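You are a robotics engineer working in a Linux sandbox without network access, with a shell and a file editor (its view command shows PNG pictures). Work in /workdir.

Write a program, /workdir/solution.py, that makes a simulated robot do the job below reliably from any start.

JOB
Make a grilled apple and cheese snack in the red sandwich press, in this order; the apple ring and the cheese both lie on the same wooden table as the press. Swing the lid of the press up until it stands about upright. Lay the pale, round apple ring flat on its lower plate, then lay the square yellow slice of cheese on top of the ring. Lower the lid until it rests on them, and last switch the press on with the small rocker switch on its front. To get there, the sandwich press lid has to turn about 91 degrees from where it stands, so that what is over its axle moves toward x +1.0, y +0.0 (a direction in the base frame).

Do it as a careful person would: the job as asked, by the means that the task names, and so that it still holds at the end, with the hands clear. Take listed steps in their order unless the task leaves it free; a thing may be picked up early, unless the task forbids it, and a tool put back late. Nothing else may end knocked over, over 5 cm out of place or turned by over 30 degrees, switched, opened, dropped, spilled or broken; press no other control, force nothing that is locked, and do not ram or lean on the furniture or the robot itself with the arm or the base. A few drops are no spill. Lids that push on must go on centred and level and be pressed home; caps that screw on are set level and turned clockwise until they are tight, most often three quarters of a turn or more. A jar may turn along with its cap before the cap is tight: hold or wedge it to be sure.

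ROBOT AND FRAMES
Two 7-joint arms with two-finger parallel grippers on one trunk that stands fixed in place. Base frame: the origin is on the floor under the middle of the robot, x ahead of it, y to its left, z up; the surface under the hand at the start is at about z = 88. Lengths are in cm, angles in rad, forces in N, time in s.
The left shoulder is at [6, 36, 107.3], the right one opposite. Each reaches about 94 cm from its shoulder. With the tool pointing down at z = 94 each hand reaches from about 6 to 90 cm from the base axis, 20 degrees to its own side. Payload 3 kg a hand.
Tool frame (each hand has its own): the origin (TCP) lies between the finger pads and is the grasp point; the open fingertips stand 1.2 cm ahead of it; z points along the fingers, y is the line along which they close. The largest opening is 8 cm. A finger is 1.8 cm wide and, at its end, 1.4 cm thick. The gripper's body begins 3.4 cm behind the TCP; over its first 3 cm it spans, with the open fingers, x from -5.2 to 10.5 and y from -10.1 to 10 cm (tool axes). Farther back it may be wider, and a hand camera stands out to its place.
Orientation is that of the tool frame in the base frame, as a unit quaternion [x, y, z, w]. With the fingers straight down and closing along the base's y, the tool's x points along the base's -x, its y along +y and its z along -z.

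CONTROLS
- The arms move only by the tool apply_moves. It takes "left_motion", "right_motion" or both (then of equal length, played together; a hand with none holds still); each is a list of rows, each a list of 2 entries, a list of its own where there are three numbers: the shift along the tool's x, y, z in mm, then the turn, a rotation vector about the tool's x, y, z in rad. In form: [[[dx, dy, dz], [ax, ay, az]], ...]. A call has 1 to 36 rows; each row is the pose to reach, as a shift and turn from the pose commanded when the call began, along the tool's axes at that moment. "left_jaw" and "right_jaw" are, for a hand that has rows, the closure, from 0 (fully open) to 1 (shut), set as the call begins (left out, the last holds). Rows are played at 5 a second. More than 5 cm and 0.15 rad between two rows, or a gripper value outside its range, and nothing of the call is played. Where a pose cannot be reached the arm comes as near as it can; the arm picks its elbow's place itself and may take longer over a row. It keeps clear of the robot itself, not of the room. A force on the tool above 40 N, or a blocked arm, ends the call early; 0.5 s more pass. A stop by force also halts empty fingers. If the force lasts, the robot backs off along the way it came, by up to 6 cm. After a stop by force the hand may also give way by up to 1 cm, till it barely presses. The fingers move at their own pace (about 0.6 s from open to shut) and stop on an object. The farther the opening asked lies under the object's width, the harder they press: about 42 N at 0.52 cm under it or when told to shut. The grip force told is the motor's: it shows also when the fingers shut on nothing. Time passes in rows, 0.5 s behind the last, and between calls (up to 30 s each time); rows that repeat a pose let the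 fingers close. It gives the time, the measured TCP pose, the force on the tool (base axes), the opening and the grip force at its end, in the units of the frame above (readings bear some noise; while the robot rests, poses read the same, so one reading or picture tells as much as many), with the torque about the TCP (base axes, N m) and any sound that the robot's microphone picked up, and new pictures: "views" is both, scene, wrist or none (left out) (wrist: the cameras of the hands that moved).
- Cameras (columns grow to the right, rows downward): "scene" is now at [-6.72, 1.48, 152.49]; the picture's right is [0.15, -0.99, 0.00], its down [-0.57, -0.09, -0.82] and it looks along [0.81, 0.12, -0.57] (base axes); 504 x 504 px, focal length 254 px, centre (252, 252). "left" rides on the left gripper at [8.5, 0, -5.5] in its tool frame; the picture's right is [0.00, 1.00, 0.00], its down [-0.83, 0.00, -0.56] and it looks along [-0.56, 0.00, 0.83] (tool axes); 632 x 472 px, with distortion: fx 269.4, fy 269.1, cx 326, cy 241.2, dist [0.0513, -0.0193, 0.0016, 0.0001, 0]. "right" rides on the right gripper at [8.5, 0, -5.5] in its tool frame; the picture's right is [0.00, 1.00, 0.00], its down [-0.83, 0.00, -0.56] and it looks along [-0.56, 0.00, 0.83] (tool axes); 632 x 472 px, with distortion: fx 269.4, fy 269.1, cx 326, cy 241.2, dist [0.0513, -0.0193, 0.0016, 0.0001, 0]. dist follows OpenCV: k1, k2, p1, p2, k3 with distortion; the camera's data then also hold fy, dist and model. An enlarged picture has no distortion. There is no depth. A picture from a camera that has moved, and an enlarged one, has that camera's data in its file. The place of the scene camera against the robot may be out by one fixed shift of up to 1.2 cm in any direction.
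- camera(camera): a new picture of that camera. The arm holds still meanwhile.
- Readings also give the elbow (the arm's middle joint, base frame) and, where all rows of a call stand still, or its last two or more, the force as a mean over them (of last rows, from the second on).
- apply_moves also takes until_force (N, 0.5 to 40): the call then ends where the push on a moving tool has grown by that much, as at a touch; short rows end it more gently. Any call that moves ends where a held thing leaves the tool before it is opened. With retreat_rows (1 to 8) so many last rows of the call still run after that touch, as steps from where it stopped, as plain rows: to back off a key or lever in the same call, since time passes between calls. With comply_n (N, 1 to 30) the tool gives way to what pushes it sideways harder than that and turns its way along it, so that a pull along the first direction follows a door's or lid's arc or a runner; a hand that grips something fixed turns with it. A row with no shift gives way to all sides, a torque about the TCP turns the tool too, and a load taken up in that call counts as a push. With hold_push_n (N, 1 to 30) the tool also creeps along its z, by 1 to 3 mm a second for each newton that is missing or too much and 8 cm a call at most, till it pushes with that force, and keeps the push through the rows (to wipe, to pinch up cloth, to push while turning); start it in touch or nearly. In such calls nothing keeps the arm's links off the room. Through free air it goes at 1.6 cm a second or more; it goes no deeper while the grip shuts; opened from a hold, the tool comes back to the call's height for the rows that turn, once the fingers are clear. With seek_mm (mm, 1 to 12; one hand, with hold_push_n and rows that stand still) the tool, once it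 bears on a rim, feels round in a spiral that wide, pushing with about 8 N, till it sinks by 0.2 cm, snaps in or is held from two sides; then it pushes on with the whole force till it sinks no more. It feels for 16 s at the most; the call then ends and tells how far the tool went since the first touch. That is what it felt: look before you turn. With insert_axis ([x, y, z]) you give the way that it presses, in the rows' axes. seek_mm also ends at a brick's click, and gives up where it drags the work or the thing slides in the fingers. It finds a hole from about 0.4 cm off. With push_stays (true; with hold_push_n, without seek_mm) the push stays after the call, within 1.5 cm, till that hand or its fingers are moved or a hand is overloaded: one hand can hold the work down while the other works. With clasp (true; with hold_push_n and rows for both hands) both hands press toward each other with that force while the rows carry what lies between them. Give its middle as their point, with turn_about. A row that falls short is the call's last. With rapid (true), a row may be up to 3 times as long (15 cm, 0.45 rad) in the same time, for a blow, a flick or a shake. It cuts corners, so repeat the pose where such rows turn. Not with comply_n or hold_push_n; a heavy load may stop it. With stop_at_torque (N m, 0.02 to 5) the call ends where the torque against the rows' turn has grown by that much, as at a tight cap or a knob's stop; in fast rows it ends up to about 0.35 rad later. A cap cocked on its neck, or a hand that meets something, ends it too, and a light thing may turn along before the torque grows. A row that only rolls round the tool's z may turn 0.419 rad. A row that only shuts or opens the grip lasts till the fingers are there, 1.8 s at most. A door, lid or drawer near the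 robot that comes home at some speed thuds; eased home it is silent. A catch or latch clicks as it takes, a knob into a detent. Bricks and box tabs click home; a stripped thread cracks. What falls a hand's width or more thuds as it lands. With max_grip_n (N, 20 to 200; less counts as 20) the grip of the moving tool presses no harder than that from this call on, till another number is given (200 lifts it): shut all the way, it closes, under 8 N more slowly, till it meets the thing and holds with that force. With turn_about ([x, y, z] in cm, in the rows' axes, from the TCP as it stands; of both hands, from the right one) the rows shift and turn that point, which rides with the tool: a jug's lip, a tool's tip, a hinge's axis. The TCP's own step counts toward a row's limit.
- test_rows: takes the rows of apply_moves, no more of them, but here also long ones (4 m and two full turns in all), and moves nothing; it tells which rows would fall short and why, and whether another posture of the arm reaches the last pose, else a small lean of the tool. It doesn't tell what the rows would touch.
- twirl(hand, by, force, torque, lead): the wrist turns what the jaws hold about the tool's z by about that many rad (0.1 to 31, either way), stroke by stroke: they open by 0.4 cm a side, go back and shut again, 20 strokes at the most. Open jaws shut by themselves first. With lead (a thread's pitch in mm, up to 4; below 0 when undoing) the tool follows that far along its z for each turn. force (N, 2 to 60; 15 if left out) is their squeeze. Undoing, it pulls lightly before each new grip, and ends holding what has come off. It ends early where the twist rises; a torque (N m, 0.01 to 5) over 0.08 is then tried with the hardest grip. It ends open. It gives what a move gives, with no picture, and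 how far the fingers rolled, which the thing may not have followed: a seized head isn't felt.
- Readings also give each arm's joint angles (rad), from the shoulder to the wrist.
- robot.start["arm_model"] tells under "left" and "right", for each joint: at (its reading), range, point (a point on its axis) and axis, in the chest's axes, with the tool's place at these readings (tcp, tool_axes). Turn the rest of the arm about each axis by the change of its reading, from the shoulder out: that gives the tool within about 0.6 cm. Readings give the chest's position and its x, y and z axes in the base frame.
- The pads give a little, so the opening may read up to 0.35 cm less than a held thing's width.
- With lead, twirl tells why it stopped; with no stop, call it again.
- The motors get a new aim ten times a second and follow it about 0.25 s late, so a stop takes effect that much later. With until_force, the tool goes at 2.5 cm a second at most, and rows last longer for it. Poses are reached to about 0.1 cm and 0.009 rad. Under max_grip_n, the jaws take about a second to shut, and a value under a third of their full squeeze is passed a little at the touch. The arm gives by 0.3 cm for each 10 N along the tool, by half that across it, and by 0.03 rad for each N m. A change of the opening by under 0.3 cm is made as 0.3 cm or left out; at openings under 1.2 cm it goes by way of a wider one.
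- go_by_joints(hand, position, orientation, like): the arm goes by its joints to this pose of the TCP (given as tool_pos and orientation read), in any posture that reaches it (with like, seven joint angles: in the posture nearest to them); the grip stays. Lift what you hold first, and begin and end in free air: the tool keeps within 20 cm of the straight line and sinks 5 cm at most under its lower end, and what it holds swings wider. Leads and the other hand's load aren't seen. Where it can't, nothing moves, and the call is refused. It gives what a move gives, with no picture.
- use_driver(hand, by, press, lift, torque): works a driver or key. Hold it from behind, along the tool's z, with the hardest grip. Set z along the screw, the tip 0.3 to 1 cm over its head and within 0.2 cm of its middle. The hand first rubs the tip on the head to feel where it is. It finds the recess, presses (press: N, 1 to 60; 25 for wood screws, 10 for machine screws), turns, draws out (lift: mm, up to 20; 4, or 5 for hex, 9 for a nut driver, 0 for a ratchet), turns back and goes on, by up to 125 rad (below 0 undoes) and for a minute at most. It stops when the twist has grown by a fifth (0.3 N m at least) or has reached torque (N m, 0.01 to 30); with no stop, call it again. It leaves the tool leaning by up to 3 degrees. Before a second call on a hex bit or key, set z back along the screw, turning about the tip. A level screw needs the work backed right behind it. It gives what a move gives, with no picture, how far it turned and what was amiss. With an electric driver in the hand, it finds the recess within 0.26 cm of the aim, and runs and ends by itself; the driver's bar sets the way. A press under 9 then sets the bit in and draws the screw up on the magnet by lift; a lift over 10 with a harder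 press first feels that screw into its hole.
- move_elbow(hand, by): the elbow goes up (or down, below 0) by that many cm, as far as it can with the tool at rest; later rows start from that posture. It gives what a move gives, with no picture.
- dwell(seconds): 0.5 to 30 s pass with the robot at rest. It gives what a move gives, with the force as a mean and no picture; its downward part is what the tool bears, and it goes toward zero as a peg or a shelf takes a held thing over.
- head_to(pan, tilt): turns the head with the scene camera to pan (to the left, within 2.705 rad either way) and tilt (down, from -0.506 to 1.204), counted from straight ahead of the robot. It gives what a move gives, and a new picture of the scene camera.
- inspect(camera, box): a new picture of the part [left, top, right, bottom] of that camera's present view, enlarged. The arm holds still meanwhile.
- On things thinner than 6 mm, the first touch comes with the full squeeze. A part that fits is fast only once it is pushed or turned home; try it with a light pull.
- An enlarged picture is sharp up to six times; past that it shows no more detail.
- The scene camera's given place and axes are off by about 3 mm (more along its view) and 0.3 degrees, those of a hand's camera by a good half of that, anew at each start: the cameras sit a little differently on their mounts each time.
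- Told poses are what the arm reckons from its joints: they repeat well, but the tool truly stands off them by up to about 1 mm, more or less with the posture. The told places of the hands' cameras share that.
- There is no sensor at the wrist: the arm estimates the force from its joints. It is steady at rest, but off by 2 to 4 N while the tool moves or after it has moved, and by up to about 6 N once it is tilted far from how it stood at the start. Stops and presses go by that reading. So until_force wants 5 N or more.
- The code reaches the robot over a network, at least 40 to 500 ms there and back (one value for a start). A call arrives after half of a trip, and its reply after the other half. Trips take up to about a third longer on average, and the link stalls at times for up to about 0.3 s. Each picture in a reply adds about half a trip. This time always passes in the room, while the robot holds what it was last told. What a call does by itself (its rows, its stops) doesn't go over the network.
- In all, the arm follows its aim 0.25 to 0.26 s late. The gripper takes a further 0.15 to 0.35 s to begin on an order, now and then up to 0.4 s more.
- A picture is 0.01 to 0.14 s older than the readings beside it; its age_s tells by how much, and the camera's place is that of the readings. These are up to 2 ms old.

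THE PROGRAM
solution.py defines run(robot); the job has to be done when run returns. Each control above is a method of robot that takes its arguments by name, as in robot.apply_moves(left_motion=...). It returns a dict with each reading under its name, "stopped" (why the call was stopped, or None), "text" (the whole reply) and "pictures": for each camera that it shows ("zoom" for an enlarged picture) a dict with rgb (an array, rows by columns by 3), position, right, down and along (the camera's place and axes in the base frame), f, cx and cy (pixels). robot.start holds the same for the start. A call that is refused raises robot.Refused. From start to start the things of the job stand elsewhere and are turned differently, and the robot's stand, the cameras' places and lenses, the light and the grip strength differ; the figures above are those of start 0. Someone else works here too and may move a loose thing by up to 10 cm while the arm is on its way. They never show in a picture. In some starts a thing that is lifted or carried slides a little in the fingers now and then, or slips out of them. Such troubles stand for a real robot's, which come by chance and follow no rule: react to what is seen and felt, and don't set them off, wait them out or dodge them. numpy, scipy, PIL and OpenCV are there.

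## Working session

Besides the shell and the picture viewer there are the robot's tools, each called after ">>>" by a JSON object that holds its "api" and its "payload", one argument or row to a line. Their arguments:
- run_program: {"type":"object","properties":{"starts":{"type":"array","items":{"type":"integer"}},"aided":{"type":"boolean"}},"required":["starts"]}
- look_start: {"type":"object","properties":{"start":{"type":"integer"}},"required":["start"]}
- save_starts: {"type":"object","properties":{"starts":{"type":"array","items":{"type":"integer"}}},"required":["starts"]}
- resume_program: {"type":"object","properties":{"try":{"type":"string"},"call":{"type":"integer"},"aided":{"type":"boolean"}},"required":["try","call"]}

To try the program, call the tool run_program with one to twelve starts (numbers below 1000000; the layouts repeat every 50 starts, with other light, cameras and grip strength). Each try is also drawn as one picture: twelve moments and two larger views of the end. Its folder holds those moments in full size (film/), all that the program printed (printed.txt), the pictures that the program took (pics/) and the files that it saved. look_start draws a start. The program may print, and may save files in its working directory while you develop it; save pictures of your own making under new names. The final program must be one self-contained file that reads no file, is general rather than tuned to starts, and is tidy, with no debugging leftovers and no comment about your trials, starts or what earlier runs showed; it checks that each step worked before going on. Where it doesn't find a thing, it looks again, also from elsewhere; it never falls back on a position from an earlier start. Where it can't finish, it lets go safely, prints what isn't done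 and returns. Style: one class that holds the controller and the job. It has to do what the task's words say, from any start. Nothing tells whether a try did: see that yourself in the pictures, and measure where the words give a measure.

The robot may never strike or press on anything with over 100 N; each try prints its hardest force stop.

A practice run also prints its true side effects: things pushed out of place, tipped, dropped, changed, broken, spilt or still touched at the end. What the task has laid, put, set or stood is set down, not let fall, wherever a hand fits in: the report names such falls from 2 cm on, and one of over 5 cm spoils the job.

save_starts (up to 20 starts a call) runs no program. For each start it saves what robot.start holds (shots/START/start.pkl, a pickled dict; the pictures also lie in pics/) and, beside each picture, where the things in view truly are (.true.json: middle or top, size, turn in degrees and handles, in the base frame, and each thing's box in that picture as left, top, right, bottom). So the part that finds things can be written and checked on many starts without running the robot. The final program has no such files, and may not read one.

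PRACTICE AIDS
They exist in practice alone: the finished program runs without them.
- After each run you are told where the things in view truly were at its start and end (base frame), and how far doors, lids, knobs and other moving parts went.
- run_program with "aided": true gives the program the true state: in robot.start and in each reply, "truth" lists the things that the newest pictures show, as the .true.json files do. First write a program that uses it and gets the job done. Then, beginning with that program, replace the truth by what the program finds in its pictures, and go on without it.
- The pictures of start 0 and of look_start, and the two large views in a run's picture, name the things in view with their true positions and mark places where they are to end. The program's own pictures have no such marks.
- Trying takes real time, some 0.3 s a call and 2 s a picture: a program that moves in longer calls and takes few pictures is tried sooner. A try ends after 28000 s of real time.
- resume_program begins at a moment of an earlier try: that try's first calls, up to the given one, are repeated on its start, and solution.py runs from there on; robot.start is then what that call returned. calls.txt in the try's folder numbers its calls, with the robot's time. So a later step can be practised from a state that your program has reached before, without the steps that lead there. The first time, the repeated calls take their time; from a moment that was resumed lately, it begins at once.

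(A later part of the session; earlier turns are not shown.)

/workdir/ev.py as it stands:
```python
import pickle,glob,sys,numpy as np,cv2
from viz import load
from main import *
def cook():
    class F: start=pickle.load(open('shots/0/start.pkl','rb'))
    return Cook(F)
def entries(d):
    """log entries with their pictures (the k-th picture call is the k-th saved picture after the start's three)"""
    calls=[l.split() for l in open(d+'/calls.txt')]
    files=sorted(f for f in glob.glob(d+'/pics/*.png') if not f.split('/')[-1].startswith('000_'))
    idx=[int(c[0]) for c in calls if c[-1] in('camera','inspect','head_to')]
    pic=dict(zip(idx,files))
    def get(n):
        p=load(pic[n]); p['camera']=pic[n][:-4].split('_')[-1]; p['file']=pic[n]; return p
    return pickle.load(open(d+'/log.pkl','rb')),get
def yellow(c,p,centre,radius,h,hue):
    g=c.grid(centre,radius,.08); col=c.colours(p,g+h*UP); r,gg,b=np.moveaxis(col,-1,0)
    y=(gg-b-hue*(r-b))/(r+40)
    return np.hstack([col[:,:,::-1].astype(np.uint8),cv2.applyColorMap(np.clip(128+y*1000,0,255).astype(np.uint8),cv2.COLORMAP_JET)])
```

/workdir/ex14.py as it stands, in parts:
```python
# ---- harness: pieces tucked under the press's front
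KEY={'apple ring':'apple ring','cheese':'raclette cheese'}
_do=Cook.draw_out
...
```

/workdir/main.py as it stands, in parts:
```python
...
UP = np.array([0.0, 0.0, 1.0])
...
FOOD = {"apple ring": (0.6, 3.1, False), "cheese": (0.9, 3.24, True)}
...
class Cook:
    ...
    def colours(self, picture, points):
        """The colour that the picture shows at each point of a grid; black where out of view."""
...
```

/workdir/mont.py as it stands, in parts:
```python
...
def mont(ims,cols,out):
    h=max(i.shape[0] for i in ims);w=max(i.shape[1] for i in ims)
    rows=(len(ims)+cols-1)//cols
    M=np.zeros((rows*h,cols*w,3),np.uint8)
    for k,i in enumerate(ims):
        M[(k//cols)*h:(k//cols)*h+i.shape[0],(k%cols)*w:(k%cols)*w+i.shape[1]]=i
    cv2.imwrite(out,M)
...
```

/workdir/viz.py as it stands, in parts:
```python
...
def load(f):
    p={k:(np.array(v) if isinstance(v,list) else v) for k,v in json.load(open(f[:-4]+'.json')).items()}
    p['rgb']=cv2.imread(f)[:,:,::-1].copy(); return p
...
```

```bash
cd /workdir; for s in 37 29 21; do echo "=== $s"; grep -E "TUCKED|CARRIED|DRAW|STOP|trace|fit_piece|choose_|slide" runs/037_start$s/log.txt | sed -E 's/q=\[[^]]*\]//; s/e=\[[^]]*\]//; s/; the commanded pose.*//; s/\([0-9.]+s\)//; s/the force on the tool changed by as much as was asked/touch/; s/apple ring/ring/' | cut -c1-135; done | head -230
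```

```text
=== 37
   > choose_grasp [-10.0, 0.0] room 1.50 n=1287 
   > trace ring left [49.12, 7.66, 88.0] moved [-0.2, 0.55] yaw 63 err [0.02, -0.04, 0.0] tyaw -24.0 
   > choose_grasp [-20.0, 0.0] room 1.50 n=1269 
   > trace ring left [49.17, 7.66, 88.0] moved [0.05, 0.0] yaw 63 err [0.07, -0.04, 0.0] tyaw -24.0 
DRAW [0.0, 0.0, 0.0]
CARRIED ring True 6.03 press [84.4, 5.0]
TUCKED ring yaw 3 gap 1.7
   > trace ring left NONE at [71.03, 4.98, 93.8] err [13.13, -8.72, 5.8] tyaw -1.0 
   > choose_grasp [0.0, 0.0] room 0.25 n=1809 
   > trace ring left [57.79, 13.68, 88.0] moved [0.25, 0.55] yaw 90 err [-0.11, -0.02, 0.0] tyaw -1.0 
   > choose_grasp [0.0, 0.0] room 0.25 n=1912 
   > trace ring left [57.94, 13.73, 88.0] moved [0.15, 0.05] yaw 90 err [0.04, 0.03, 0.0] tyaw -1.0 
DRAW [-1.95, 0.03, 0.03]
CARRIED ring True 6.05 press [84.4, 5.0]
TUCKED ring yaw -4 gap 2.6
   > trace ring left NONE at [71.04, 4.97, 93.8] err [14.24, -8.13, 5.8] tyaw -5.0 
   > fit_piece ring share 0.0 [56.77, 13.09, 88.14] normal [0.05, 0.04, 1.0] true [56.8, 13.1, 88.3] 
   > choose_grasp [0.0, 0.0] room 0.25 n=1808 
   > trace ring left [56.91, 13.13, 87.84] moved [0.15, 0.05] yaw 12 err [0.12, 0.04, -0.16] tyaw -5.0 
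   > choose_grasp [0.0, 0.0] room 0.25 n=1795 
   > trace ring left [56.96, 13.18, 87.84] moved [0.05, 0.05] yaw 12 err [0.17, 0.09, -0.16] tyaw -5.0 
DRAW [-0.97, -0.03, 0.01]
   > trace ring left [71.01, 5.13, 93.8] moved [0.0, 0.15] yaw 45 err [0.11, -0.07, 0.0] tyaw -50.0 
   > choose_grasp [-18.43, 0.0] room 1.50 n=407 
   > trace cheese left [34.48, 5.23, 88.0] moved [0.35, -0.15] yaw 73 err [0.08, 0.03, 0.05] tyaw 162.0 
   > choose_grasp [-17.43, 0.0] room 1.50 n=399 
   > trace cheese left [34.38, 5.23, 88.0] moved [-0.1, 0.0] yaw 72 err [-0.02, 0.03, 0.05] tyaw 162.0 
DRAW [0.0, 0.0, 0.0]
#108 t=237 l n=26 [59.45, 5.16, 97.52] F[-0.5, -0.1, 2.0] w=6.05 g=0.1   STOP stopped in row 19 (left hand): the held thing left the to
CARRIED cheese False 6.05 press [84.4, 5.0]
   > trace cheese left NONE at [71.01, 5.13, 94.4] err [15.01, -0.77, 6.45] tyaw -180.0 
   > choose_grasp [-0.0, 0.0] room -0.40 n=1815 
   > trace cheese left [56.04, 5.88, 88.0] moved [0.05, -0.65] yaw 90 err [0.04, -0.02, 0.05] tyaw -180.0 
   > choose_grasp [-0.0, 1.0] room 0.84 n=1796 
   > trace cheese left [55.94, 5.83, 88.0] moved [-0.1, -0.05] yaw 90 err [-0.06, -0.07, 0.05] tyaw -180.0 
DRAW [0.0, 0.0, 0.0]
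CARRIED cheese True 6.44 press [84.4, 5.0]
TUCKED cheese yaw -3 gap 1.7
   > trace cheese left NONE at [71.01, 5.13, 94.4] err [12.21, 2.03, 6.45] tyaw 178.0 
   > fit_piece cheese share 0.0 [57.51, 3.09, 89.03] normal [0.43, 0.04, 0.9] true [58.8, 3.1, 88.4] 
   > choose_grasp [-1.83, 0.0] room 0.39 n=1777 
   > trace cheese left [57.82, 3.07, 88.63] moved [0.5, 0.0] yaw 180 err [-0.79, -0.01, 0.63] tyaw 178.0 
   > choose_grasp [0.89, 0.0] room 0.39 n=1823 
   > trace cheese left NONE at [57.82, 3.07, 88.63] err [-0.79, -0.01, 0.63] tyaw 178.0 
   > trace cheese left NONE at [57.82, 3.07, 88.0] err [-0.98, -0.03, 0.05] tyaw 178.0 
   > fit_piece cheese share 0.0 [57.51, 3.16, 89.11] normal [0.45, 0.05, 0.89] true [58.8, 3.1, 88.4] 
   > choose_grasp [-1.04, 0.0] room 0.46 n=1780 
   > trace cheese left [57.76, 3.09, 88.71] moved [0.45, -0.05] yaw 178 err [-0.84, 0.01, 0.71] tyaw 178.0 
   > choose_grasp [-0.14, 0.0] room 0.46 n=1814 
   > trace cheese left NONE at [57.76, 3.09, 88.71] err [-0.84, 0.01, 0.71] tyaw 178.0 
   > trace cheese left NONE at [57.76, 3.09, 88.0] err [-1.04, -0.01, 0.05] tyaw 178.0 
   > fit_piece cheese share 0.0 [57.49, 3.11, 89.06] normal [0.44, 0.06, 0.9] true [58.8, 3.1, 88.4] 
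   > choose_grasp [-1.94, 0.0] room 0.42 n=1777 
   > trace cheese left [57.79, 3.13, 88.66] moved [0.5, 0.05] yaw -90 err [-0.81, 0.06, 0.66] tyaw 178.0 
   > choose_grasp [-0.13, 0.0] room 0.42 n=1837 
   > trace cheese left NONE at [57.79, 3.13, 88.66] err [-0.81, 0.06, 0.66] tyaw 178.0 
   > trace cheese left NONE at [57.79, 3.13, 88.0] err [-1.01, 0.03, 0.05] tyaw 178.0 
   > fit_piece cheese share 0.0 [57.52, 3.1, 89.07] normal [0.44, 0.07, 0.9] true [58.8, 3.1, 88.4] 
   > choose_grasp [-2.23, 0.0] room 0.42 n=1765 
   > trace cheese left [57.77, 3.07, 88.67] moved [0.45, 0.0] yaw -2 err [-0.83, 0.0, 0.67] tyaw 178.0 
   > choose_grasp [0.48, 0.0] room 0.42 n=1814 
   > trace cheese left NONE at [57.77, 3.07, 88.67] err [-0.83, 0.0, 0.67] tyaw 178.0 
   > trace cheese left NONE at [57.77, 3.07, 88.0] err [-1.03, -0.03, 0.05] tyaw 178.0 
   > fit_piece cheese share 0.0 [57.57, 3.11, 89.13] normal [0.46, 0.05, 0.89] true [58.8, 3.1, 88.4] 
   > choose_grasp [-1.63, 0.0] room 0.47 n=1768 
   > trace cheese left [57.71, 3.09, 88.74] moved [0.35, 0.0] yaw 89 err [-0.88, 0.01, 0.73] tyaw 178.0 
   > choose_grasp [-0.74, 0.0] room 0.47 n=1778 
   > trace cheese left NONE at [57.71, 3.09, 88.74] err [-0.88, 0.01, 0.73] tyaw 178.0 
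   > trace cheese left NONE at [57.71, 3.09, 88.0] err [-1.09, -0.01, 0.05] tyaw 178.0 
   > fit_piece cheese share 0.0 [57.51, 3.16, 89.09] normal [0.44, 0.05, 0.89] true [58.8, 3.1, 88.4] 
   > choose_grasp [-1.46, 0.0] room 0.44 n=1793 
   > trace cheese left [57.76, 3.09, 88.69] moved [0.45, -0.05] yaw -90 err [-0.84, 0.01, 0.69] tyaw 178.0 
   > choose_grasp [0.34, 0.0] room 0.44 n=1834 
   > trace cheese left NONE at [57.76, 3.09, 88.69] err [-0.84, 0.01, 0.69] tyaw 178.0 
   > trace cheese left NONE at [57.76, 3.09, 88.0] err [-1.04, -0.01, 0.05] tyaw 178.0 
   > fit_piece cheese share 0.0 [57.52, 3.1, 89.08] normal [0.44, 0.06, 0.9] true [58.8, 3.1, 88.4] 
   > choose_grasp [-2.18, 0.0] room 0.43 n=1770 
   > trace cheese left [57.77, 3.07, 88.67] moved [0.45, 0.0] yaw 91 err [-0.83, 0.0, 0.68] tyaw 178.0 
   > choose_grasp [0.53, 0.0] room 0.43 n=1814 
   > trace cheese left NONE at [57.77, 3.07, 88.67] err [-0.83, 0.0, 0.68] tyaw 178.0 
   > trace cheese left NONE at [57.77, 3.07, 88.0] err [-1.03, -0.03, 0.05] tyaw 178.0 
   > fit_piece cheese share 0.0 [57.52, 3.11, 89.08] normal [0.44, 0.05, 0.9] true [58.8, 3.1, 88.4] 
   > choose_grasp [-1.19, 0.0] room 0.43 n=1767 
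   > trace cheese left [57.72, 3.09, 88.67] moved [0.4, 0.0] yaw 178 err [-0.88, 0.01, 0.68] tyaw 178.0 
   > choose_grasp [-0.29, 0.0] room 0.43 n=1833 
   > trace cheese left NONE at [57.72, 3.09, 88.67] err [-0.88, 0.01, 0.68] tyaw 178.0 
   > trace cheese left NONE at [57.72, 3.09, 88.0] err [-1.08, -0.01, 0.05] tyaw 178.0 
=== 29
   > choose_grasp [0.0, 0.0] room 1.50 n=1255 
   > trace ring right [53.39, -5.81, 88.0] moved [-0.3, 0.55] yaw 27 err [0.09, 0.09, -0.0] tyaw -168.0 
   > choose_grasp [0.0, 0.0] room 1.50 n=1249 
   > trace ring right [53.44, -5.81, 88.0] moved [0.05, 0.0] yaw 27 err [0.14, 0.09, -0.0] tyaw -168.0 
DRAW [0.0, 0.0, 0.0]
CARRIED ring True 5.85 press [84.4, 0.0]
TUCKED ring yaw -0 gap 1.5
   > trace ring right NONE at [71.34, -0.23, 93.8] err [13.44, 2.57, 5.8] tyaw -168.0 
   > choose_grasp [0.0, 0.0] room 0.25 n=1794 
   > trace ring right [57.91, -2.73, 88.0] moved [-0.05, 0.45] yaw 90 err [0.01, 0.07, 0.0] tyaw -168.0 
   > choose_grasp [0.0, 0.0] room 0.25 n=1821 
   > trace ring right [58.11, -2.73, 88.0] moved [0.2, 0.0] yaw 90 err [0.21, 0.07, 0.0] tyaw -168.0 
DRAW [-1.86, 0.05, 0.14]
CARRIED ring True 5.56 press [84.4, 0.0]
TUCKED ring yaw 3 gap 2.5
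   > trace ring right NONE at [71.31, -0.24, 93.8] err [14.71, 1.26, 5.8] tyaw -155.0 
   > fit_piece ring share 0.0 [56.5, -1.44, 88.53] normal [-0.02, 0.01, 1.0] true [56.6, -1.5, 88.3] 
   > choose_grasp [0.0, 0.0] room 0.25 n=1864 
   > trace ring right [56.5, -1.39, 88.23] moved [0.0, 0.05] yaw 140 err [-0.1, 0.11, 0.23] tyaw -155.0 
   > choose_grasp [0.0, 0.0] room 0.25 n=1863 
   > trace ring right [56.55, -1.34, 88.23] moved [0.05, 0.05] yaw 140 err [-0.05, 0.16, 0.23] tyaw -155.0 
DRAW [-0.3, 0.03, 0.11]
   > trace ring right [71.37, -0.06, 93.8] moved [0.1, 0.15] yaw 45 err [0.07, 0.14, 0.0] tyaw -110.0 
   > choose_grasp [-90.0, 1.8] room 0.58 n=166 
   > trace cheese right [42.29, -15.35, 88.0] moved [-0.1, 0.6] yaw 90 err [0.19, 0.15, 0.05] tyaw -89.0 
   > choose_grasp [-90.0, 1.8] room 1.28 n=159 
   > trace cheese right [42.34, -15.5, 88.0] moved [0.05, -0.15] yaw 90 err [0.24, 0.0, 0.05] tyaw -89.0 
DRAW [0.0, 0.0, 0.0]
CARRIED cheese True 6.45 press [84.4, 0.0]
#115 t=291 r n=15 [53.55, 5.16, 89.63] F[-0.1, 0.7, 1.5] w=6.45 g=21.0   STOP stopped in row 15 (right hand): touch
TUCKED cheese yaw -0 gap 1.6
   > trace cheese right NONE at [71.37, -0.06, 94.4] err [11.57, -5.06, 6.45] tyaw 0.0 
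   > fit_piece cheese share 0.0 [57.8, 5.19, 89.41] normal [0.55, 0.03, 0.83] true [59.8, 5.0, 88.4] 
   > choose_grasp [-2.39, 0.0] room 0.68 n=1864 
   > trace cheese right [58.0, 5.08, 89.03] moved [0.45, -0.1] yaw -89 err [-1.55, 0.09, 1.01] tyaw 0.0 
   > choose_grasp [0.95, 0.0] room 0.68 n=1893 
   > trace cheese right NONE at [58.0, 5.08, 89.03] err [-1.55, 0.09, 1.01] tyaw 0.0 
   > trace cheese right NONE at [58.0, 5.08, 88.0] err [-1.8, 0.08, 0.05] tyaw 0.0 
   > fit_piece cheese share 0.0 [57.75, 5.2, 89.4] normal [0.55, 0.01, 0.84] true [59.8, 5.0, 88.4] 
   > choose_grasp [-2.61, 0.0] room 0.68 n=1868 
   > trace cheese right [58.0, 5.1, 89.03] moved [0.5, -0.1] yaw -88 err [-1.55, 0.1, 1.0] tyaw 0.0 
   > choose_grasp [1.57, 0.0] room 0.66 n=1893 
   > trace cheese right NONE at [58.0, 5.1, 89.03] err [-1.55, 0.1, 1.0] tyaw 0.0 
   > trace cheese right NONE at [58.0, 5.1, 88.0] err [-1.8, 0.1, 0.05] tyaw 0.0 
   > fit_piece cheese share 0.0 [57.78, 5.19, 89.36] normal [0.54, 0.02, 0.84] true [59.8, 5.0, 88.4] 
   > choose_grasp [-2.33, 0.0] room 0.64 n=1864 
   > trace cheese right [58.04, 5.13, 88.98] moved [0.5, -0.05] yaw -179 err [-1.52, 0.14, 0.96] tyaw 0.0 
   > choose_grasp [1.04, 0.0] room 0.64 n=1868 
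   > trace cheese right NONE at [58.04, 5.13, 88.98] err [-1.52, 0.14, 0.96] tyaw 0.0 
   > trace cheese right NONE at [58.04, 5.13, 88.0] err [-1.76, 0.13, 0.05] tyaw 0.0 
   > fit_piece cheese share 0.0 [57.79, 5.16, 89.37] normal [0.54, 0.03, 0.84] true [59.8, 5.0, 88.4] 
   > choose_grasp [-2.97, 0.0] room 0.65 n=1862 
   > trace cheese right [58.0, 5.1, 88.99] moved [0.45, -0.05] yaw -178 err [-1.56, 0.11, 0.97] tyaw 0.0 
   > choose_grasp [2.08, 0.0] room 0.60 n=1893 
   > trace cheese right NONE at [58.0, 5.1, 88.99] err [-1.56, 0.11, 0.97] tyaw 0.0 
   > trace cheese right NONE at [58.0, 5.1, 88.0] err [-1.8, 0.1, 0.05] tyaw 0.0 
   > fit_piece cheese share 0.0 [57.75, 5.22, 89.38] normal [0.54, 0.01, 0.84] true [59.8, 5.0, 88.4] 
   > choose_grasp [-2.89, 0.0] room 0.66 n=1865 
   > trace cheese right [58.06, 5.17, 89.0] moved [0.55, -0.05] yaw -89 err [-1.5, 0.17, 0.98] tyaw 0.0 
   > choose_grasp [1.31, 0.0] room 0.66 n=1866 
   > trace cheese right NONE at [58.06, 5.17, 89.0] err [-1.5, 0.17, 0.98] tyaw 0.0 
   > trace cheese right NONE at [58.06, 5.17, 88.0] err [-1.74, 0.17, 0.05] tyaw 0.0 
   > fit_piece cheese share 0.0 [57.76, 5.19, 89.41] normal [0.55, 0.02, 0.84] true [59.8, 5.0, 88.4] 
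   > choose_grasp [-3.3, 0.0] room 0.68 n=1865 
   > trace cheese right [58.01, 5.08, 89.04] moved [0.5, -0.1] yaw -87 err [-1.54, 0.09, 1.01] tyaw 0.0 
   > choose_grasp [2.55, 0.0] room 0.54 n=1894 
   > trace cheese right NONE at [58.01, 5.08, 89.04] err [-1.54, 0.09, 1.01] tyaw 0.0 
   > trace cheese right NONE at [58.01, 5.08, 88.0] err [-1.79, 0.08, 0.05] tyaw 0.0 
   > fit_piece cheese share 0.0 [57.77, 5.2, 89.39] normal [0.54, 0.01, 0.84] true [59.8, 5.0, 88.4] 
   > choose_grasp [-3.06, 0.0] room 0.66 n=1863 
   > trace cheese right [58.02, 5.04, 89.01] moved [0.5, -0.15] yaw 92 err [-1.53, 0.05, 0.99] tyaw 0.0 
   > choose_grasp [1.97, 0.0] room 0.61 n=1891 
   > trace cheese right NONE at [58.02, 5.04, 89.01] err [-1.53, 0.05, 0.99] tyaw 0.0 
   > trace cheese right NONE at [58.02, 5.04, 88.0] err [-1.78, 0.04, 0.05] tyaw 0.0 
   > fit_piece cheese share 0.0 [57.73, 5.18, 89.41] normal [0.54, 0.01, 0.84] true [59.8, 5.0, 88.4] 
   > choose_grasp [-3.39, 0.0] room 0.68 n=1867 
   > trace cheese right [57.99, 5.08, 89.03] moved [0.5, -0.1] yaw 91 err [-1.57, 0.08, 1.01] tyaw 0.0 
   > choose_grasp [0.81, 0.0] room 0.68 n=1894 
   > trace cheese right NONE at [57.99, 5.08, 89.03] err [-1.57, 0.08, 1.01] tyaw 0.0 
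   > trace cheese right NONE at [57.99, 5.08, 88.0] err [-1.81, 0.08, 0.05] tyaw 0.0 
   > fit_piece cheese share 0.0 [57.78, 5.16, 89.39] normal [0.54, 0.03, 0.84] true [59.8, 5.0, 88.4] 
   > choose_grasp [-1.97, 0.0] room 0.67 n=1862 
   > trace cheese right [58.04, 5.15, 89.02] moved [0.5, 0.0] yaw -177 err [-1.52, 0.16, 0.99] tyaw 0.0 
   > choose_grasp [3.08, 0.0] room 0.49 n=1868 
   > trace cheese right NONE at [58.04, 5.15, 89.02] err [-1.52, 0.16, 0.99] tyaw 0.0 
   > trace cheese right NONE at [58.04, 5.15, 88.0] err [-1.76, 0.15, 0.05] tyaw 0.0 
=== 21
   > choose_grasp [0.0, 0.0] room 1.50 n=798 
   > trace ring right [48.72, -8.58, 88.0] moved [-0.05, -0.05] yaw 27 err [0.22, -0.38, -0.0] tyaw -121.0 
   > choose_grasp [-20.0, 0.0] room 1.50 n=816 
   > trace ring right [48.67, -8.63, 88.0] moved [-0.05, -0.05] yaw 27 err [0.17, -0.43, -0.0] tyaw -121.0 
DRAW [0.0, 0.0, 0.0]
CARRIED ring True 5.93 press [84.4, 0.0]
TUCKED ring yaw 0 gap 1.8
   > trace ring right NONE at [71.33, -0.05, 93.8] err [13.83, -7.95, 5.8] tyaw -102.0 
   > choose_grasp [0.0, 0.0] room 0.25 n=1865 
   > trace ring right [57.77, 7.57, 88.0] moved [0.2, -0.2] yaw 90 err [0.27, -0.33, 0.0] tyaw -102.0 
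   > choose_grasp [0.0, 0.0] room 0.25 n=1831 
   > trace ring right [57.82, 7.62, 88.0] moved [0.05, 0.05] yaw 90 err [0.32, -0.28, 0.0] tyaw -102.0 
DRAW [-1.5, -0.03, 0.04]
CARRIED ring True 5.85 press [84.4, 0.0]
TUCKED ring yaw 4 gap 2.1
   > trace ring right NONE at [71.32, -0.03, 93.8] err [14.12, -8.53, 5.8] tyaw -99.0 
   > fit_piece ring share 0.0 [57.18, 8.64, 88.06] normal [0.05, 0.04, 1.0] true [57.2, 8.5, 88.3] 
   > choose_grasp [10.0, 0.0] room 0.25 n=1817 
   > trace ring right [57.56, 8.18, 87.76] moved [0.4, -0.45] yaw 38 err [0.38, -0.31, -0.24] tyaw -99.0 
   > choose_grasp [10.0, 0.0] room 0.25 n=1820 
   > trace ring right [57.71, 8.28, 87.76] moved [0.15, 0.1] yaw 38 err [0.53, -0.21, -0.24] tyaw -99.0 
#96 t=212 r n=10 [57.57, 8.17, 91.4] F[-2.0, -0.8, 0.6] w=8.02 g=0.1   STOP stopped in row 5 (right hand): touch
   > choose_slide [-4.83, -1.29, 0.0] 0 
#100 t=224 r n=16 [57.69, 8.33, 89.81] F[-0.8, -1.4, -0.4] w=0.3 g=0.0   STOP stopped in row 14 (right hand): touch
   > slide_clear done 
   > choose_grasp [0.0, 0.0] room 0.40 n=1725 
   > trace ring right [52.82, 6.78, 88.0] moved [-0.05, -0.2] yaw 18 err [0.22, -0.42, 0.0] tyaw -99.0 
   > choose_grasp [0.0, 0.0] room 0.20 n=1726 
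   > trace ring right [52.82, 6.83, 88.0] moved [0.0, 0.05] yaw 18 err [0.22, -0.37, 0.0] tyaw -99.0 
DRAW [0.0, 0.0, 0.0]
#120 t=270 r n=16 [71.28, -0.13, 97.23] F[0.6, -0.6, -1.5] w=4.79 g=0.0   STOP stopped in row 16 (right hand): the held thing left the 
   > trace ring right [69.08, 0.45, 93.8] moved [-2.25, 0.5] yaw 45 err [0.28, -0.15, 0.0] tyaw -64.0 
   > choose_grasp [0.0, 0.0] room 1.50 n=55 
   > trace ring right [69.09, 0.19, 93.8] moved [-0.4, 0.25] yaw 45 err [0.29, -0.41, 0.0] tyaw -64.0 
   > choose_grasp [0.0, 0.0] room 1.50 n=2 
   > trace ring right [69.14, 0.19, 93.8] moved [0.05, 0.0] yaw 45 err [0.34, -0.41, 0.0] tyaw -64.0 
DRAW [0.0, 0.0, 0.0]
   > trace ring right [71.37, -0.51, 93.8] moved [0.0, -0.45] yaw 45 err [0.37, -0.11, 0.0] tyaw -21.0 
   > choose_grasp [-11.31, 0.0] room 1.45 n=242 
   > trace cheese right [35.26, -2.97, 88.0] moved [-0.1, -0.3] yaw 77 err [0.16, -0.37, 0.05] tyaw 77.0 
   > choose_grasp [76.69, 0.0] room 1.50 n=226 
   > trace cheese right [35.31, -2.57, 88.0] moved [0.05, 0.4] yaw 77 err [0.21, 0.03, 0.05] tyaw 77.0 
DRAW [0.0, 0.0, 0.0]
CARRIED cheese True 6.46 press [84.4, 0.0]
TUCKED cheese yaw 0 gap 1.4
   > trace cheese right NONE at [71.37, -0.51, 94.4] err [13.27, -3.71, 6.45] tyaw 0.0 
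   > choose_grasp [-0.0, 0.0] room 0.25 n=1939 
   > trace cheese right [57.81, 2.83, 88.0] moved [0.2, -0.25] yaw 90 err [-0.29, -0.37, 0.05] tyaw 0.0 
   > choose_grasp [-0.0, 0.0] room 0.25 n=1922 
   > trace cheese right [58.11, 2.88, 88.0] moved [0.3, 0.05] yaw 89 err [0.01, -0.32, 0.05] tyaw 0.0 
DRAW [-1.85, 0.05, 0.12]
#181 t=409 r n=15 [71.37, -0.62, 97.77] F[0.6, 0.6, 0.4] w=5.66 g=0.0   STOP stopped in row 15 (right hand): the held thing left the to
CARRIED cheese False 5.66 press [84.4, 0.0]
   > trace cheese right NONE at [71.37, -0.51, 94.4] err [0.07, 0.09, -0.05] tyaw -1.0 
```

```bash
cd /workdir; sed -n '/^#181 /,$p' runs/037_start21/log.txt | grep -E "TUCKED|CARRIED|DRAW|STOP|trace|fit_piece|choose_|slide|spot" | grep -v "spot.*NONE" | sed -E 's/q=\[[^]]*\]//; s/e=\[[^]]*\]//; s/; the commanded pose.*//; s/\([0-9.]+s\)//; s/the force on the tool changed by as much as was asked/touch/; s/apple ring/ring/' | cut -c1-135 | head -120; echo; grep -E "40 N|limit" -B6 -A3 runs/037_start44/log.txt | sed -E 's/q=\[[^]]*\]//' | cut -c1-170
```

```text
#181 t=409 r n=15 [71.37, -0.62, 97.77] F[0.6, 0.6, 0.4] w=5.66 g=0.0   STOP stopped in row 15 (right hand): the held thing left the to
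CARRIED cheese False 5.66 press [84.4, 0.0]
   > trace cheese right NONE at [71.37, -0.51, 94.4] err [0.07, 0.09, -0.05] tyaw -1.0 
   > fit_piece cheese share 0.0 [72.61, -0.1, 93.77] normal [0.02, -0.17, 0.99] true [71.3, -0.6, 94.9] 
   > choose_grasp [-85.37, 0.0] room 1.22 n=437 
   > trace cheese right NONE at [72.61, -0.02, 93.32] err [1.31, 0.5, -1.13] tyaw -1.0 
   > trace cheese right NONE at [72.61, -0.02, 88.0] err [1.31, 0.58, -6.45] tyaw -1.0 
   > spot cheese right r9 [71.97, 0.01, 94.4] err [0.67, 0.61, -0.05] dyaw 1 
   > fit_piece cheese share 0.0 [72.69, -0.16, 93.76] normal [0.06, -0.12, 0.99] true [71.3, -0.6, 94.9] 
   > choose_grasp [-86.63, 0.0] room 1.32 n=464 
   > trace cheese right [71.01, -1.81, 93.32] moved [-1.65, -1.7] yaw -93 err [-0.26, -1.26, -1.14] tyaw -1.0 
   > choose_grasp [-3.03, 0.0] room -0.56 n=299 
   > choose_slide [-2.5, -4.33, 0.0] 0 
#230 t=515 r n=18 [71.06, -1.77, 96.52] F[0.3, -0.6, -0.1] w=0.19 g=0.0   STOP stopped in row 8 (right hand): touch
   > slide_clear done 
   > spot cheese right r9 [69.57, -4.34, 94.4] err [0.77, 0.56, -0.05] dyaw 1 
   > fit_piece cheese share 0.0 [68.66, -4.66, 94.78] normal [-0.02, -0.01, 1.0] true [68.8, -4.9, 94.9] 
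   > choose_grasp [-0.3, 0.0] room 0.15 n=63 
   > trace cheese right [69.02, -5.2, 94.33] moved [0.35, -0.55] yaw -91 err [0.21, -0.31, -0.12] tyaw -1.0 
   > choose_grasp [-1.3, 0.0] room 1.50 n=50 
   > trace cheese right [69.07, -5.2, 94.33] moved [0.05, 0.0] yaw -90 err [0.26, -0.31, -0.12] tyaw -1.0 
DRAW [0.0, 0.0, 0.0]
#258 t=577 r n=7 [71.39, -0.52, 97.74] F[1.5, -0.4, -1.3] w=5.66 g=0.0   STOP stopped in row 7 (right hand): the held thing left the to
CARRIED cheese False 5.66 press [84.4, 0.0]
   > trace cheese right NONE at [71.37, -0.51, 94.4] err [0.17, 0.09, 0.15] tyaw -1.0 
   > fit_piece cheese share 0.0 NONE true [71.2, -0.6, 94.7] 
   > fit_piece cheese share 0.0 [71.49, -0.4, 94.6] normal [0.06, 0.1, 0.99] true [71.2, -0.6, 94.7] 
   > choose_grasp [-3.2, 0.0] room -0.41 n=426 
   > trace cheese right [71.46, -0.99, 94.15] moved [0.0, -0.55] yaw 89 err [0.29, -0.35, -0.1] tyaw -1.0 
   > choose_grasp [-1.2, 0.0] room -0.41 n=424 
   > choose_slide [-1.29, 4.83, 0.0] 0 
#299 t=665 r n=17 [71.47, -1.08, 96.5] F[1.0, 0.0, 0.5] w=0.27 g=0.2   STOP stopped in row 14 (right hand): touch
   > slide_clear done 
   > fit_piece cheese share 0.0 [69.84, 4.5, 94.59] normal [0.08, 0.12, 0.99] true [69.8, 4.2, 94.7] 
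   > choose_grasp [-1.47, 0.0] room -0.43 n=245 
   > trace cheese left [69.75, 4.45, 94.14] moved [-0.05, 0.0] yaw -91 err [-0.01, 0.3, -0.11] tyaw -1.0 
   > choose_grasp [-1.47, 0.0] room -0.43 n=253 
   > choose_slide [0.0, 5.0, 0.0] 0 
#326 t=724 l n=18 [69.77, 4.4, 96.51] F[0.0, -0.7, 2.2] w=0.27 g=0.0   STOP stopped in row 14 (left hand): touch
   > slide_clear done 
   > fit_piece cheese share 0.0 [69.74, 9.37, 94.54] normal [0.05, 0.11, 0.99] true [69.7, 9.2, 94.7] 
   > choose_grasp [-1.69, 0.0] room -0.45 n=235 
   > trace cheese left [69.67, 9.38, 94.09] moved [-0.05, 0.05] yaw 87 err [-0.01, 0.22, -0.16] tyaw -1.0 
   > choose_grasp [-2.69, 0.0] room -0.45 n=226 
   > choose_slide [0.0, 5.0, 0.0] 0 
#353 t=783 l n=17 [69.63, 9.44, 96.51] F[-0.7, -0.1, 2.7] w=0.19 g=0.0   STOP stopped in row 12 (left hand): touch
   > slide_clear done 
   > spot ring left r12 [67.56, 6.37, 93.8] err [0.56, -0.53, 0.0] dyaw -24 
   > fit_piece cheese share 0.0 [68.74, 19.94, 88.61] normal [0.05, 0.13, 0.99] true [68.9, 19.6, 88.4] 
   > choose_grasp [62.21, 0.0] room -0.45 n=1049 
   > trace cheese left [68.71, 19.68, 88.16] moved [0.0, -0.2] yaw 65 err [-0.16, 0.14, 0.21] tyaw -24.0 
   > choose_grasp [65.18, 0.0] room -0.45 n=1098 
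   > choose_slide [-4.33, 2.5, 0.0] -90 
#380 t=849 l n=18 [68.76, 19.71, 90.13] F[-0.7, -1.0, 2.1] w=0.34 g=0.1   STOP stopped in row 16 (left hand): touch
   > slide_clear done 
   > spot ring left r12 [67.56, 6.28, 93.8] err [0.56, -0.62, 0.0] dyaw -24 
   > spot ring right r12 [68.08, 7.74, 93.8] err [1.08, 0.84, 0.0] dyaw -20 
   > fit_piece ring share 0.0 NONE true [67.0, 6.9, 94.1] 
   > fit_piece ring share 0.0 [64.43, 22.01, 88.43] normal [-0.28, -0.04, 0.96] true [67.0, 6.9, 94.1] 
   > choose_grasp [-120.0, 0.0] room 1.18 n=907 
   > trace ring left NONE at [64.51, 22.03, 88.14] err [-2.57, 15.11, -5.67] tyaw -21.0 
   > trace ring left NONE at [64.51, 22.03, 88.0] err [-2.49, 15.13, -5.8] tyaw -21.0 

#55 t=112 l n=12 [47.29, 9.65, 100.35] F[0.5, -0.9, -0.1] w=7.98 g=0.0  e=[11, 33, 139]  
   > trace apple ring left [47.35, 9.67, 88.0] moved [0.05, 0.05] yaw 90 err [-0.05, -0.03, 0.0] tyaw -133.0 (0.0s)
   > choose_grasp [0.0, 0.0] room 0.25 n=1888 (0.0s)
#57 t=113 l n=1 [47.3, 9.65, 100.36] F[0.1, -0.6, 0.1] w=7.98 g=0.1  e=[11, 33, 139]  
#58 t=117 l n=11 [47.41, 9.69, 92.37] F[1.2, -0.9, 0.3] w=7.98 g=0.1  e=[15, 30, 138]  
   > trace apple ring left [47.3, 9.67, 88.0] moved [-0.05, 0.0] yaw 90 err [-0.1, -0.03, 0.0] tyaw -133.0 (0.0s)
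#60 t=120 l n=10 [47.35, 9.67, 89.35] F[0.9, -1.1, 0.8] w=7.98 g=0.1  e=[16, 29, 138] STOP stopped in row 10 (left hand): the force on the tool passed its limit at 40 N (
#61 t=123 l n=7 [47.33, 9.68, 89.34] F[1.3, -1.2, -0.1] w=6.05 g=16.5  e=[16, 29, 138]  
#62 t=124 l n=3 [45.97, 9.71, 89.46] F[2.4, 0.3, 1.5] w=6.05 g=17.4  e=[15, 30, 138]  
DRAW [-1.38, 0.04, 0.11]
```

```bash
cd /workdir; cat mont.py; cat t33.py; python3 - <<'EOF'
import pickle,glob
L=pickle.load(open('runs/037_start21/log.pkl','rb'))
for e in L:
    if e[0] in('trace','piece') and (e[1] if isinstance(e[1],int) else e[1][0])>178: print(e[0],e[1],e[2])
print(sorted(p.split('/')[-1][:-4] for p in glob.glob('runs/037_start21/pics/*.png'))[-95:])
EOF
```

```text
import sys,cv2,numpy as np
def mont(ims,cols,out):
    h=max(i.shape[0] for i in ims);w=max(i.shape[1] for i in ims)
    rows=(len(ims)+cols-1)//cols
    M=np.zeros((rows*h,cols*w,3),np.uint8)
    for k,i in enumerate(ims):
        M[(k//cols)*h:(k//cols)*h+i.shape[0],(k%cols)*w:(k%cols)*w+i.shape[1]]=i
    cv2.imwrite(out,M)
if __name__=='__main__':
    out=sys.argv[1];cols=int(sys.argv[2])
    ims=[]
    for f in sys.argv[3:]:
        im=cv2.imread(f); cv2.putText(im,'/'.join(f.split('/')[-3:]),(3,12),0,0.45,(0,255,0),1); ims.append(im)
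    mont(ims,cols,out)
from ev import *
import main_v5
from multiprocessing import Pool
class F: start=pickle.load(open('shots/0/start.pkl','rb'))
def job(d):
    new=Cook(F); old=main_v5.Cook(F); out=[]
    try: log,get=entries(d)
    except Exception: return out
    for e in log:
        if e[0]=='spot' and e[5] and e[1] and isinstance(next(iter(e[6].values()),None),tuple):
            try: p=get(e[1])
            except Exception: continue
            new.wood=old.wood=e[6]; t=np.array(e[5]['centre']); r=[]
            for c in (old,new):
                o=c.spot(p,e[2],e[3],e[4]); r.append(None if o is None else round(float(np.linalg.norm((o[0]-t)[:2])),1))
            out.append((d[5:],e[1],p['camera'],e[2],e[4],round(t[2],1),*r))
    return out
if __name__=='__main__':
    ds=sorted(glob.glob('runs/01[6-9]_*')+glob.glob('runs/02[0-68]_*'))
    R=sum(Pool(4).map(job,ds),[]); print(len(R))
    k=lambda v:'none' if v is None else 'ok' if v<2.2 else 'far'
    import collections; print(collections.Counter((k(r[-2]),k(r[-1])) for r in R))
    for r in R:
        if k(r[-2])!=k(r[-1]): print(r)
    b=[r for r in R if k(r[-2])==k(r[-1])=='ok']; print(np.mean([r[-2:] for r in b],0))
trace 185 cheese
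piece [196, 198] cheese
trace 205 cheese
trace 205 cheese
piece [216, 218] cheese
trace 225 cheese
piece [243, 245] cheese
trace 252 cheese
trace 255 cheese
trace 262 cheese
piece [273, 275] cheese
piece [285, 287] cheese
trace 294 cheese
piece [312, 314] cheese
trace 321 cheese
piece [339, 341] cheese
trace 348 cheese
piece [366, 368] cheese
trace 375 cheese
piece [396, 398] apple ring
piece [408, 410] apple ring
trace 417 apple ring
trace 417 apple ring
['059_left', '060_right', '061_scene', '068_right', '071_right', '086_right', '092_left', '093_right', '094_scene', '101_left', '103_left', '115_right', '118_right', '132_left', '133_right', '134_scene', '140_right', '143_right', '151_right', '157_left', '158_right', '159_scene', '162_right', '165_right', '174_right', '178_left', '179_right', '180_scene', '183_right', '187_right', '198_right', '201_left', '202_right', '203_scene', '206_right', '209_right', '218_right', '221_left', '222_right', '223_scene', '229_left', '231_left', '239_right', '242_left', '243_right', '244_scene', '250_left', '252_left', '260_right', '271_left', '272_right', '273_scene', '279_left', '281_left', '289_right', '292_right', '299_right', '303_left', '304_right', '305_scene', '311_left', '313_left', '324_left', '326_left', '333_right', '344_left', '345_right', '346_scene', '352_left', '354_left', '361_left', '372_left', '373_right', '374_scene', '380_left', '382_left', '389_left', '400_left', '401_right', '402_scene', '408_left', '410_left', '417_left', '428_left', '429_right', '430_scene', '431_left', '432_right', '433_scene', '439_left', '441_left', '451_left', '453_left', '461_left', '464_scene']
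```

```bash
cd /workdir; cat ev.py; python3 - <<'EOF'
import cv2,numpy as np
from mont import mont
ims=[]
for n in ['218_right','221_left','222_right','229_left','231_left','239_right','299_right','311_left','333_right']:
    im=cv2.imread(f'runs/037_start21/pics/{n}.png'); im=cv2.resize(im,(474,354),interpolation=cv2.INTER_AREA); cv2.putText(im,n,(3,14),0,0.5,(0,255,0),1); ims.append(im)
mont(ims,3,'v/m21.png')
EOF
```

```text
import pickle,glob,sys,numpy as np,cv2
from viz import load
from main import *
def cook():
    class F: start=pickle.load(open('shots/0/start.pkl','rb'))
    return Cook(F)
def entries(d):
    """log entries with their pictures (the k-th picture call is the k-th saved picture after the start's three)"""
    calls=[l.split() for l in open(d+'/calls.txt')]
    files=sorted(f for f in glob.glob(d+'/pics/*.png') if not f.split('/')[-1].startswith('000_'))
    idx=[int(c[0]) for c in calls if c[-1] in('camera','inspect','head_to')]
    pic=dict(zip(idx,files))
    def get(n):
        p=load(pic[n]); p['camera']=pic[n][:-4].split('_')[-1]; p['file']=pic[n]; return p
    return pickle.load(open(d+'/log.pkl','rb')),get
def yellow(c,p,centre,radius,h,hue):
    g=c.grid(centre,radius,.08); col=c.colours(p,g+h*UP); r,gg,b=np.moveaxis(col,-1,0)
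    y=(gg-b-hue*(r-b))/(r+40)
    return np.hstack([col[:,:,::-1].astype(np.uint8),cv2.applyColorMap(np.clip(128+y*1000,0,255).astype(np.uint8),cv2.COLORMAP_JET)])
```

View /workdir/v/m21.png

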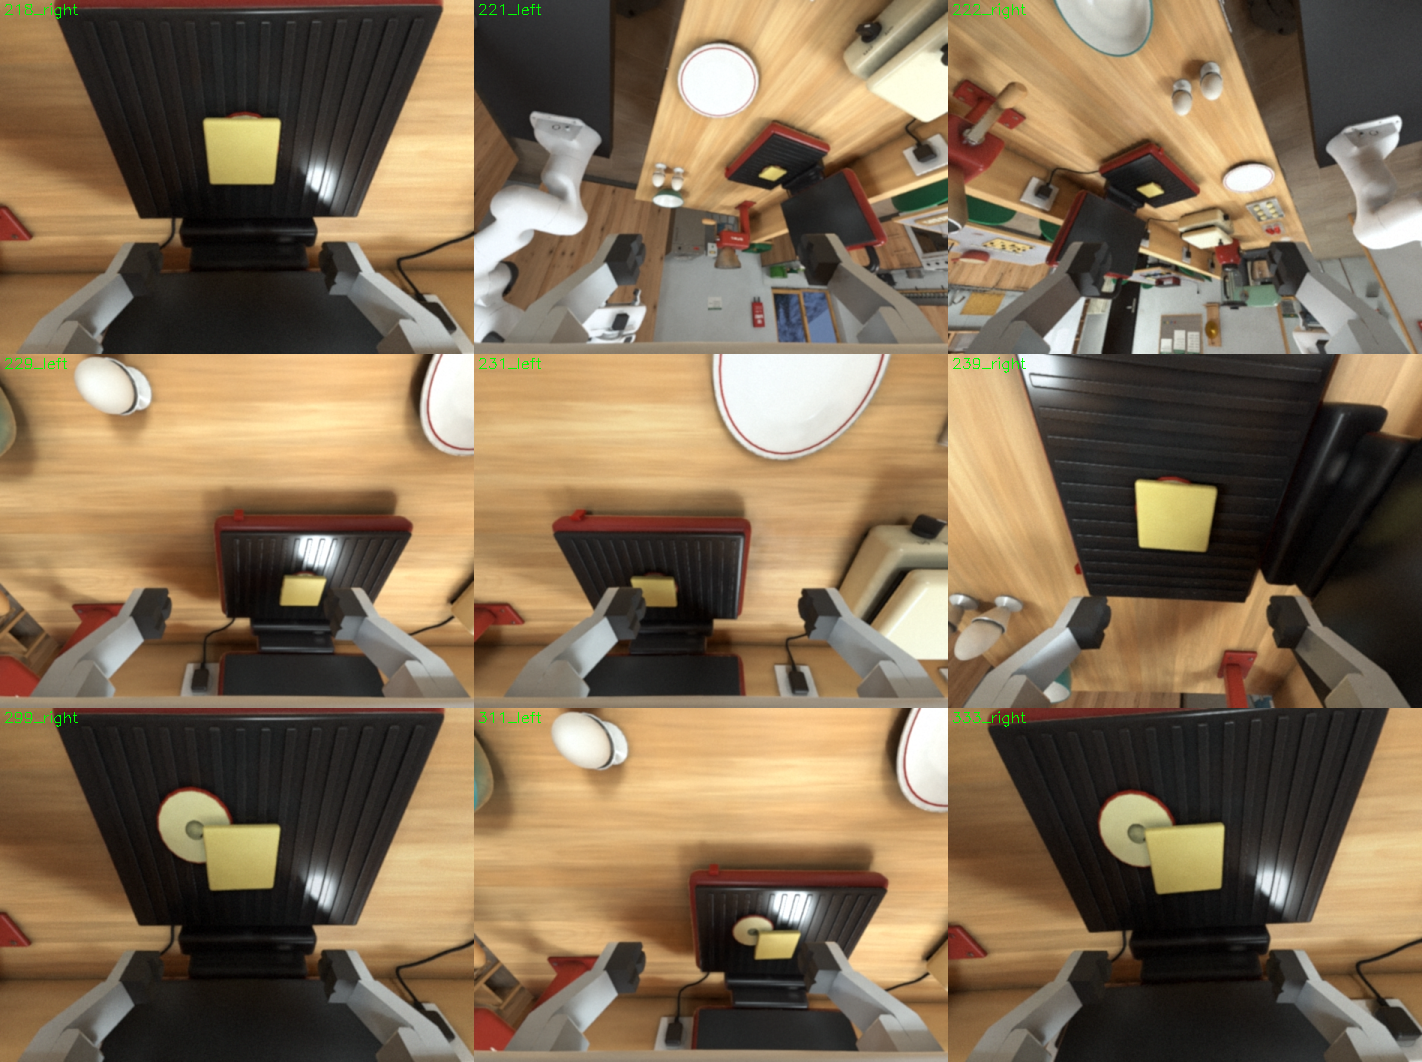

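```bash
cd /workdir; cat > t35.py <<'EOF'
from ev import *
from mont import mont
c=cook(); log,get=entries('runs/037_start21'); ims=[]
for e in log:
    if e[0]=='spot' and e[2]=='cheese' and e[4]==9 and e[5]['centre'][2]>94 and e[1]<275:
        p=get(e[1]); c.wood=e[6]; name='cheese'; centre=e[3]; thickness,half,square=FOOD[name]; cell,fill=.15,.98
        grid=c.grid(centre,9,cell); top,bottom=(c.colours(p,grid+h*UP) for h in (thickness,.2))
        mask=c.yellow(p,top)&c.yellow(p,bottom); mask=cv2.morphologyEx(mask.astype(np.uint8),cv2.MORPH_OPEN,np.ones((3,3),np.uint8))
        for contour in cv2.findContours(mask,cv2.RETR_EXTERNAL,cv2.CHAIN_APPROX_SIMPLE)[0]:
            hull=cv2.convexHull(contour); middle,size,yaw=cv2.minAreaRect(hull)
            if min(size)*cell<4: continue
            covered=cv2.contourArea(hull)
            err=[np.log(covered/fill*(cell/half/2)**2)/.35,np.log(size[0]/size[1])/.3,(covered/size[0]/size[1]-fill)/.11,(1-cv2.contourArea(contour)/covered)/.3]
            print(e[1],p['camera'],np.round(np.array(size)*cell,1),np.round(err,2),round(np.linalg.norm(err),2))
        ims.append(cv2.resize(np.hstack([top[:,:,::-1].astype(np.uint8),np.repeat(mask[...,None]*255,3,2)]),None,fx=1.6,fy=1.6))
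mont(ims,3,'v/m35.png')
EOF
python3 t35.py
```

```text
208 left [8. 8.] [ 1.12 -0.01 -0.28  0.17] 1.16
209 right [7.6 7.8] [ 0.95 -0.06 -0.17  0.14] 0.98
210 scene [7.5 8.5] [ 1.02 -0.44 -0.57  0.1 ] 1.25
235 left [8.1 8.1] [ 1.13  0.   -0.44  0.17] 1.23
236 right [7.6 7.8] [ 0.93 -0.06 -0.23  0.15] 0.97
237 scene [7.6 8.1] [ 1.   -0.19 -0.33  0.1 ] 1.08
```

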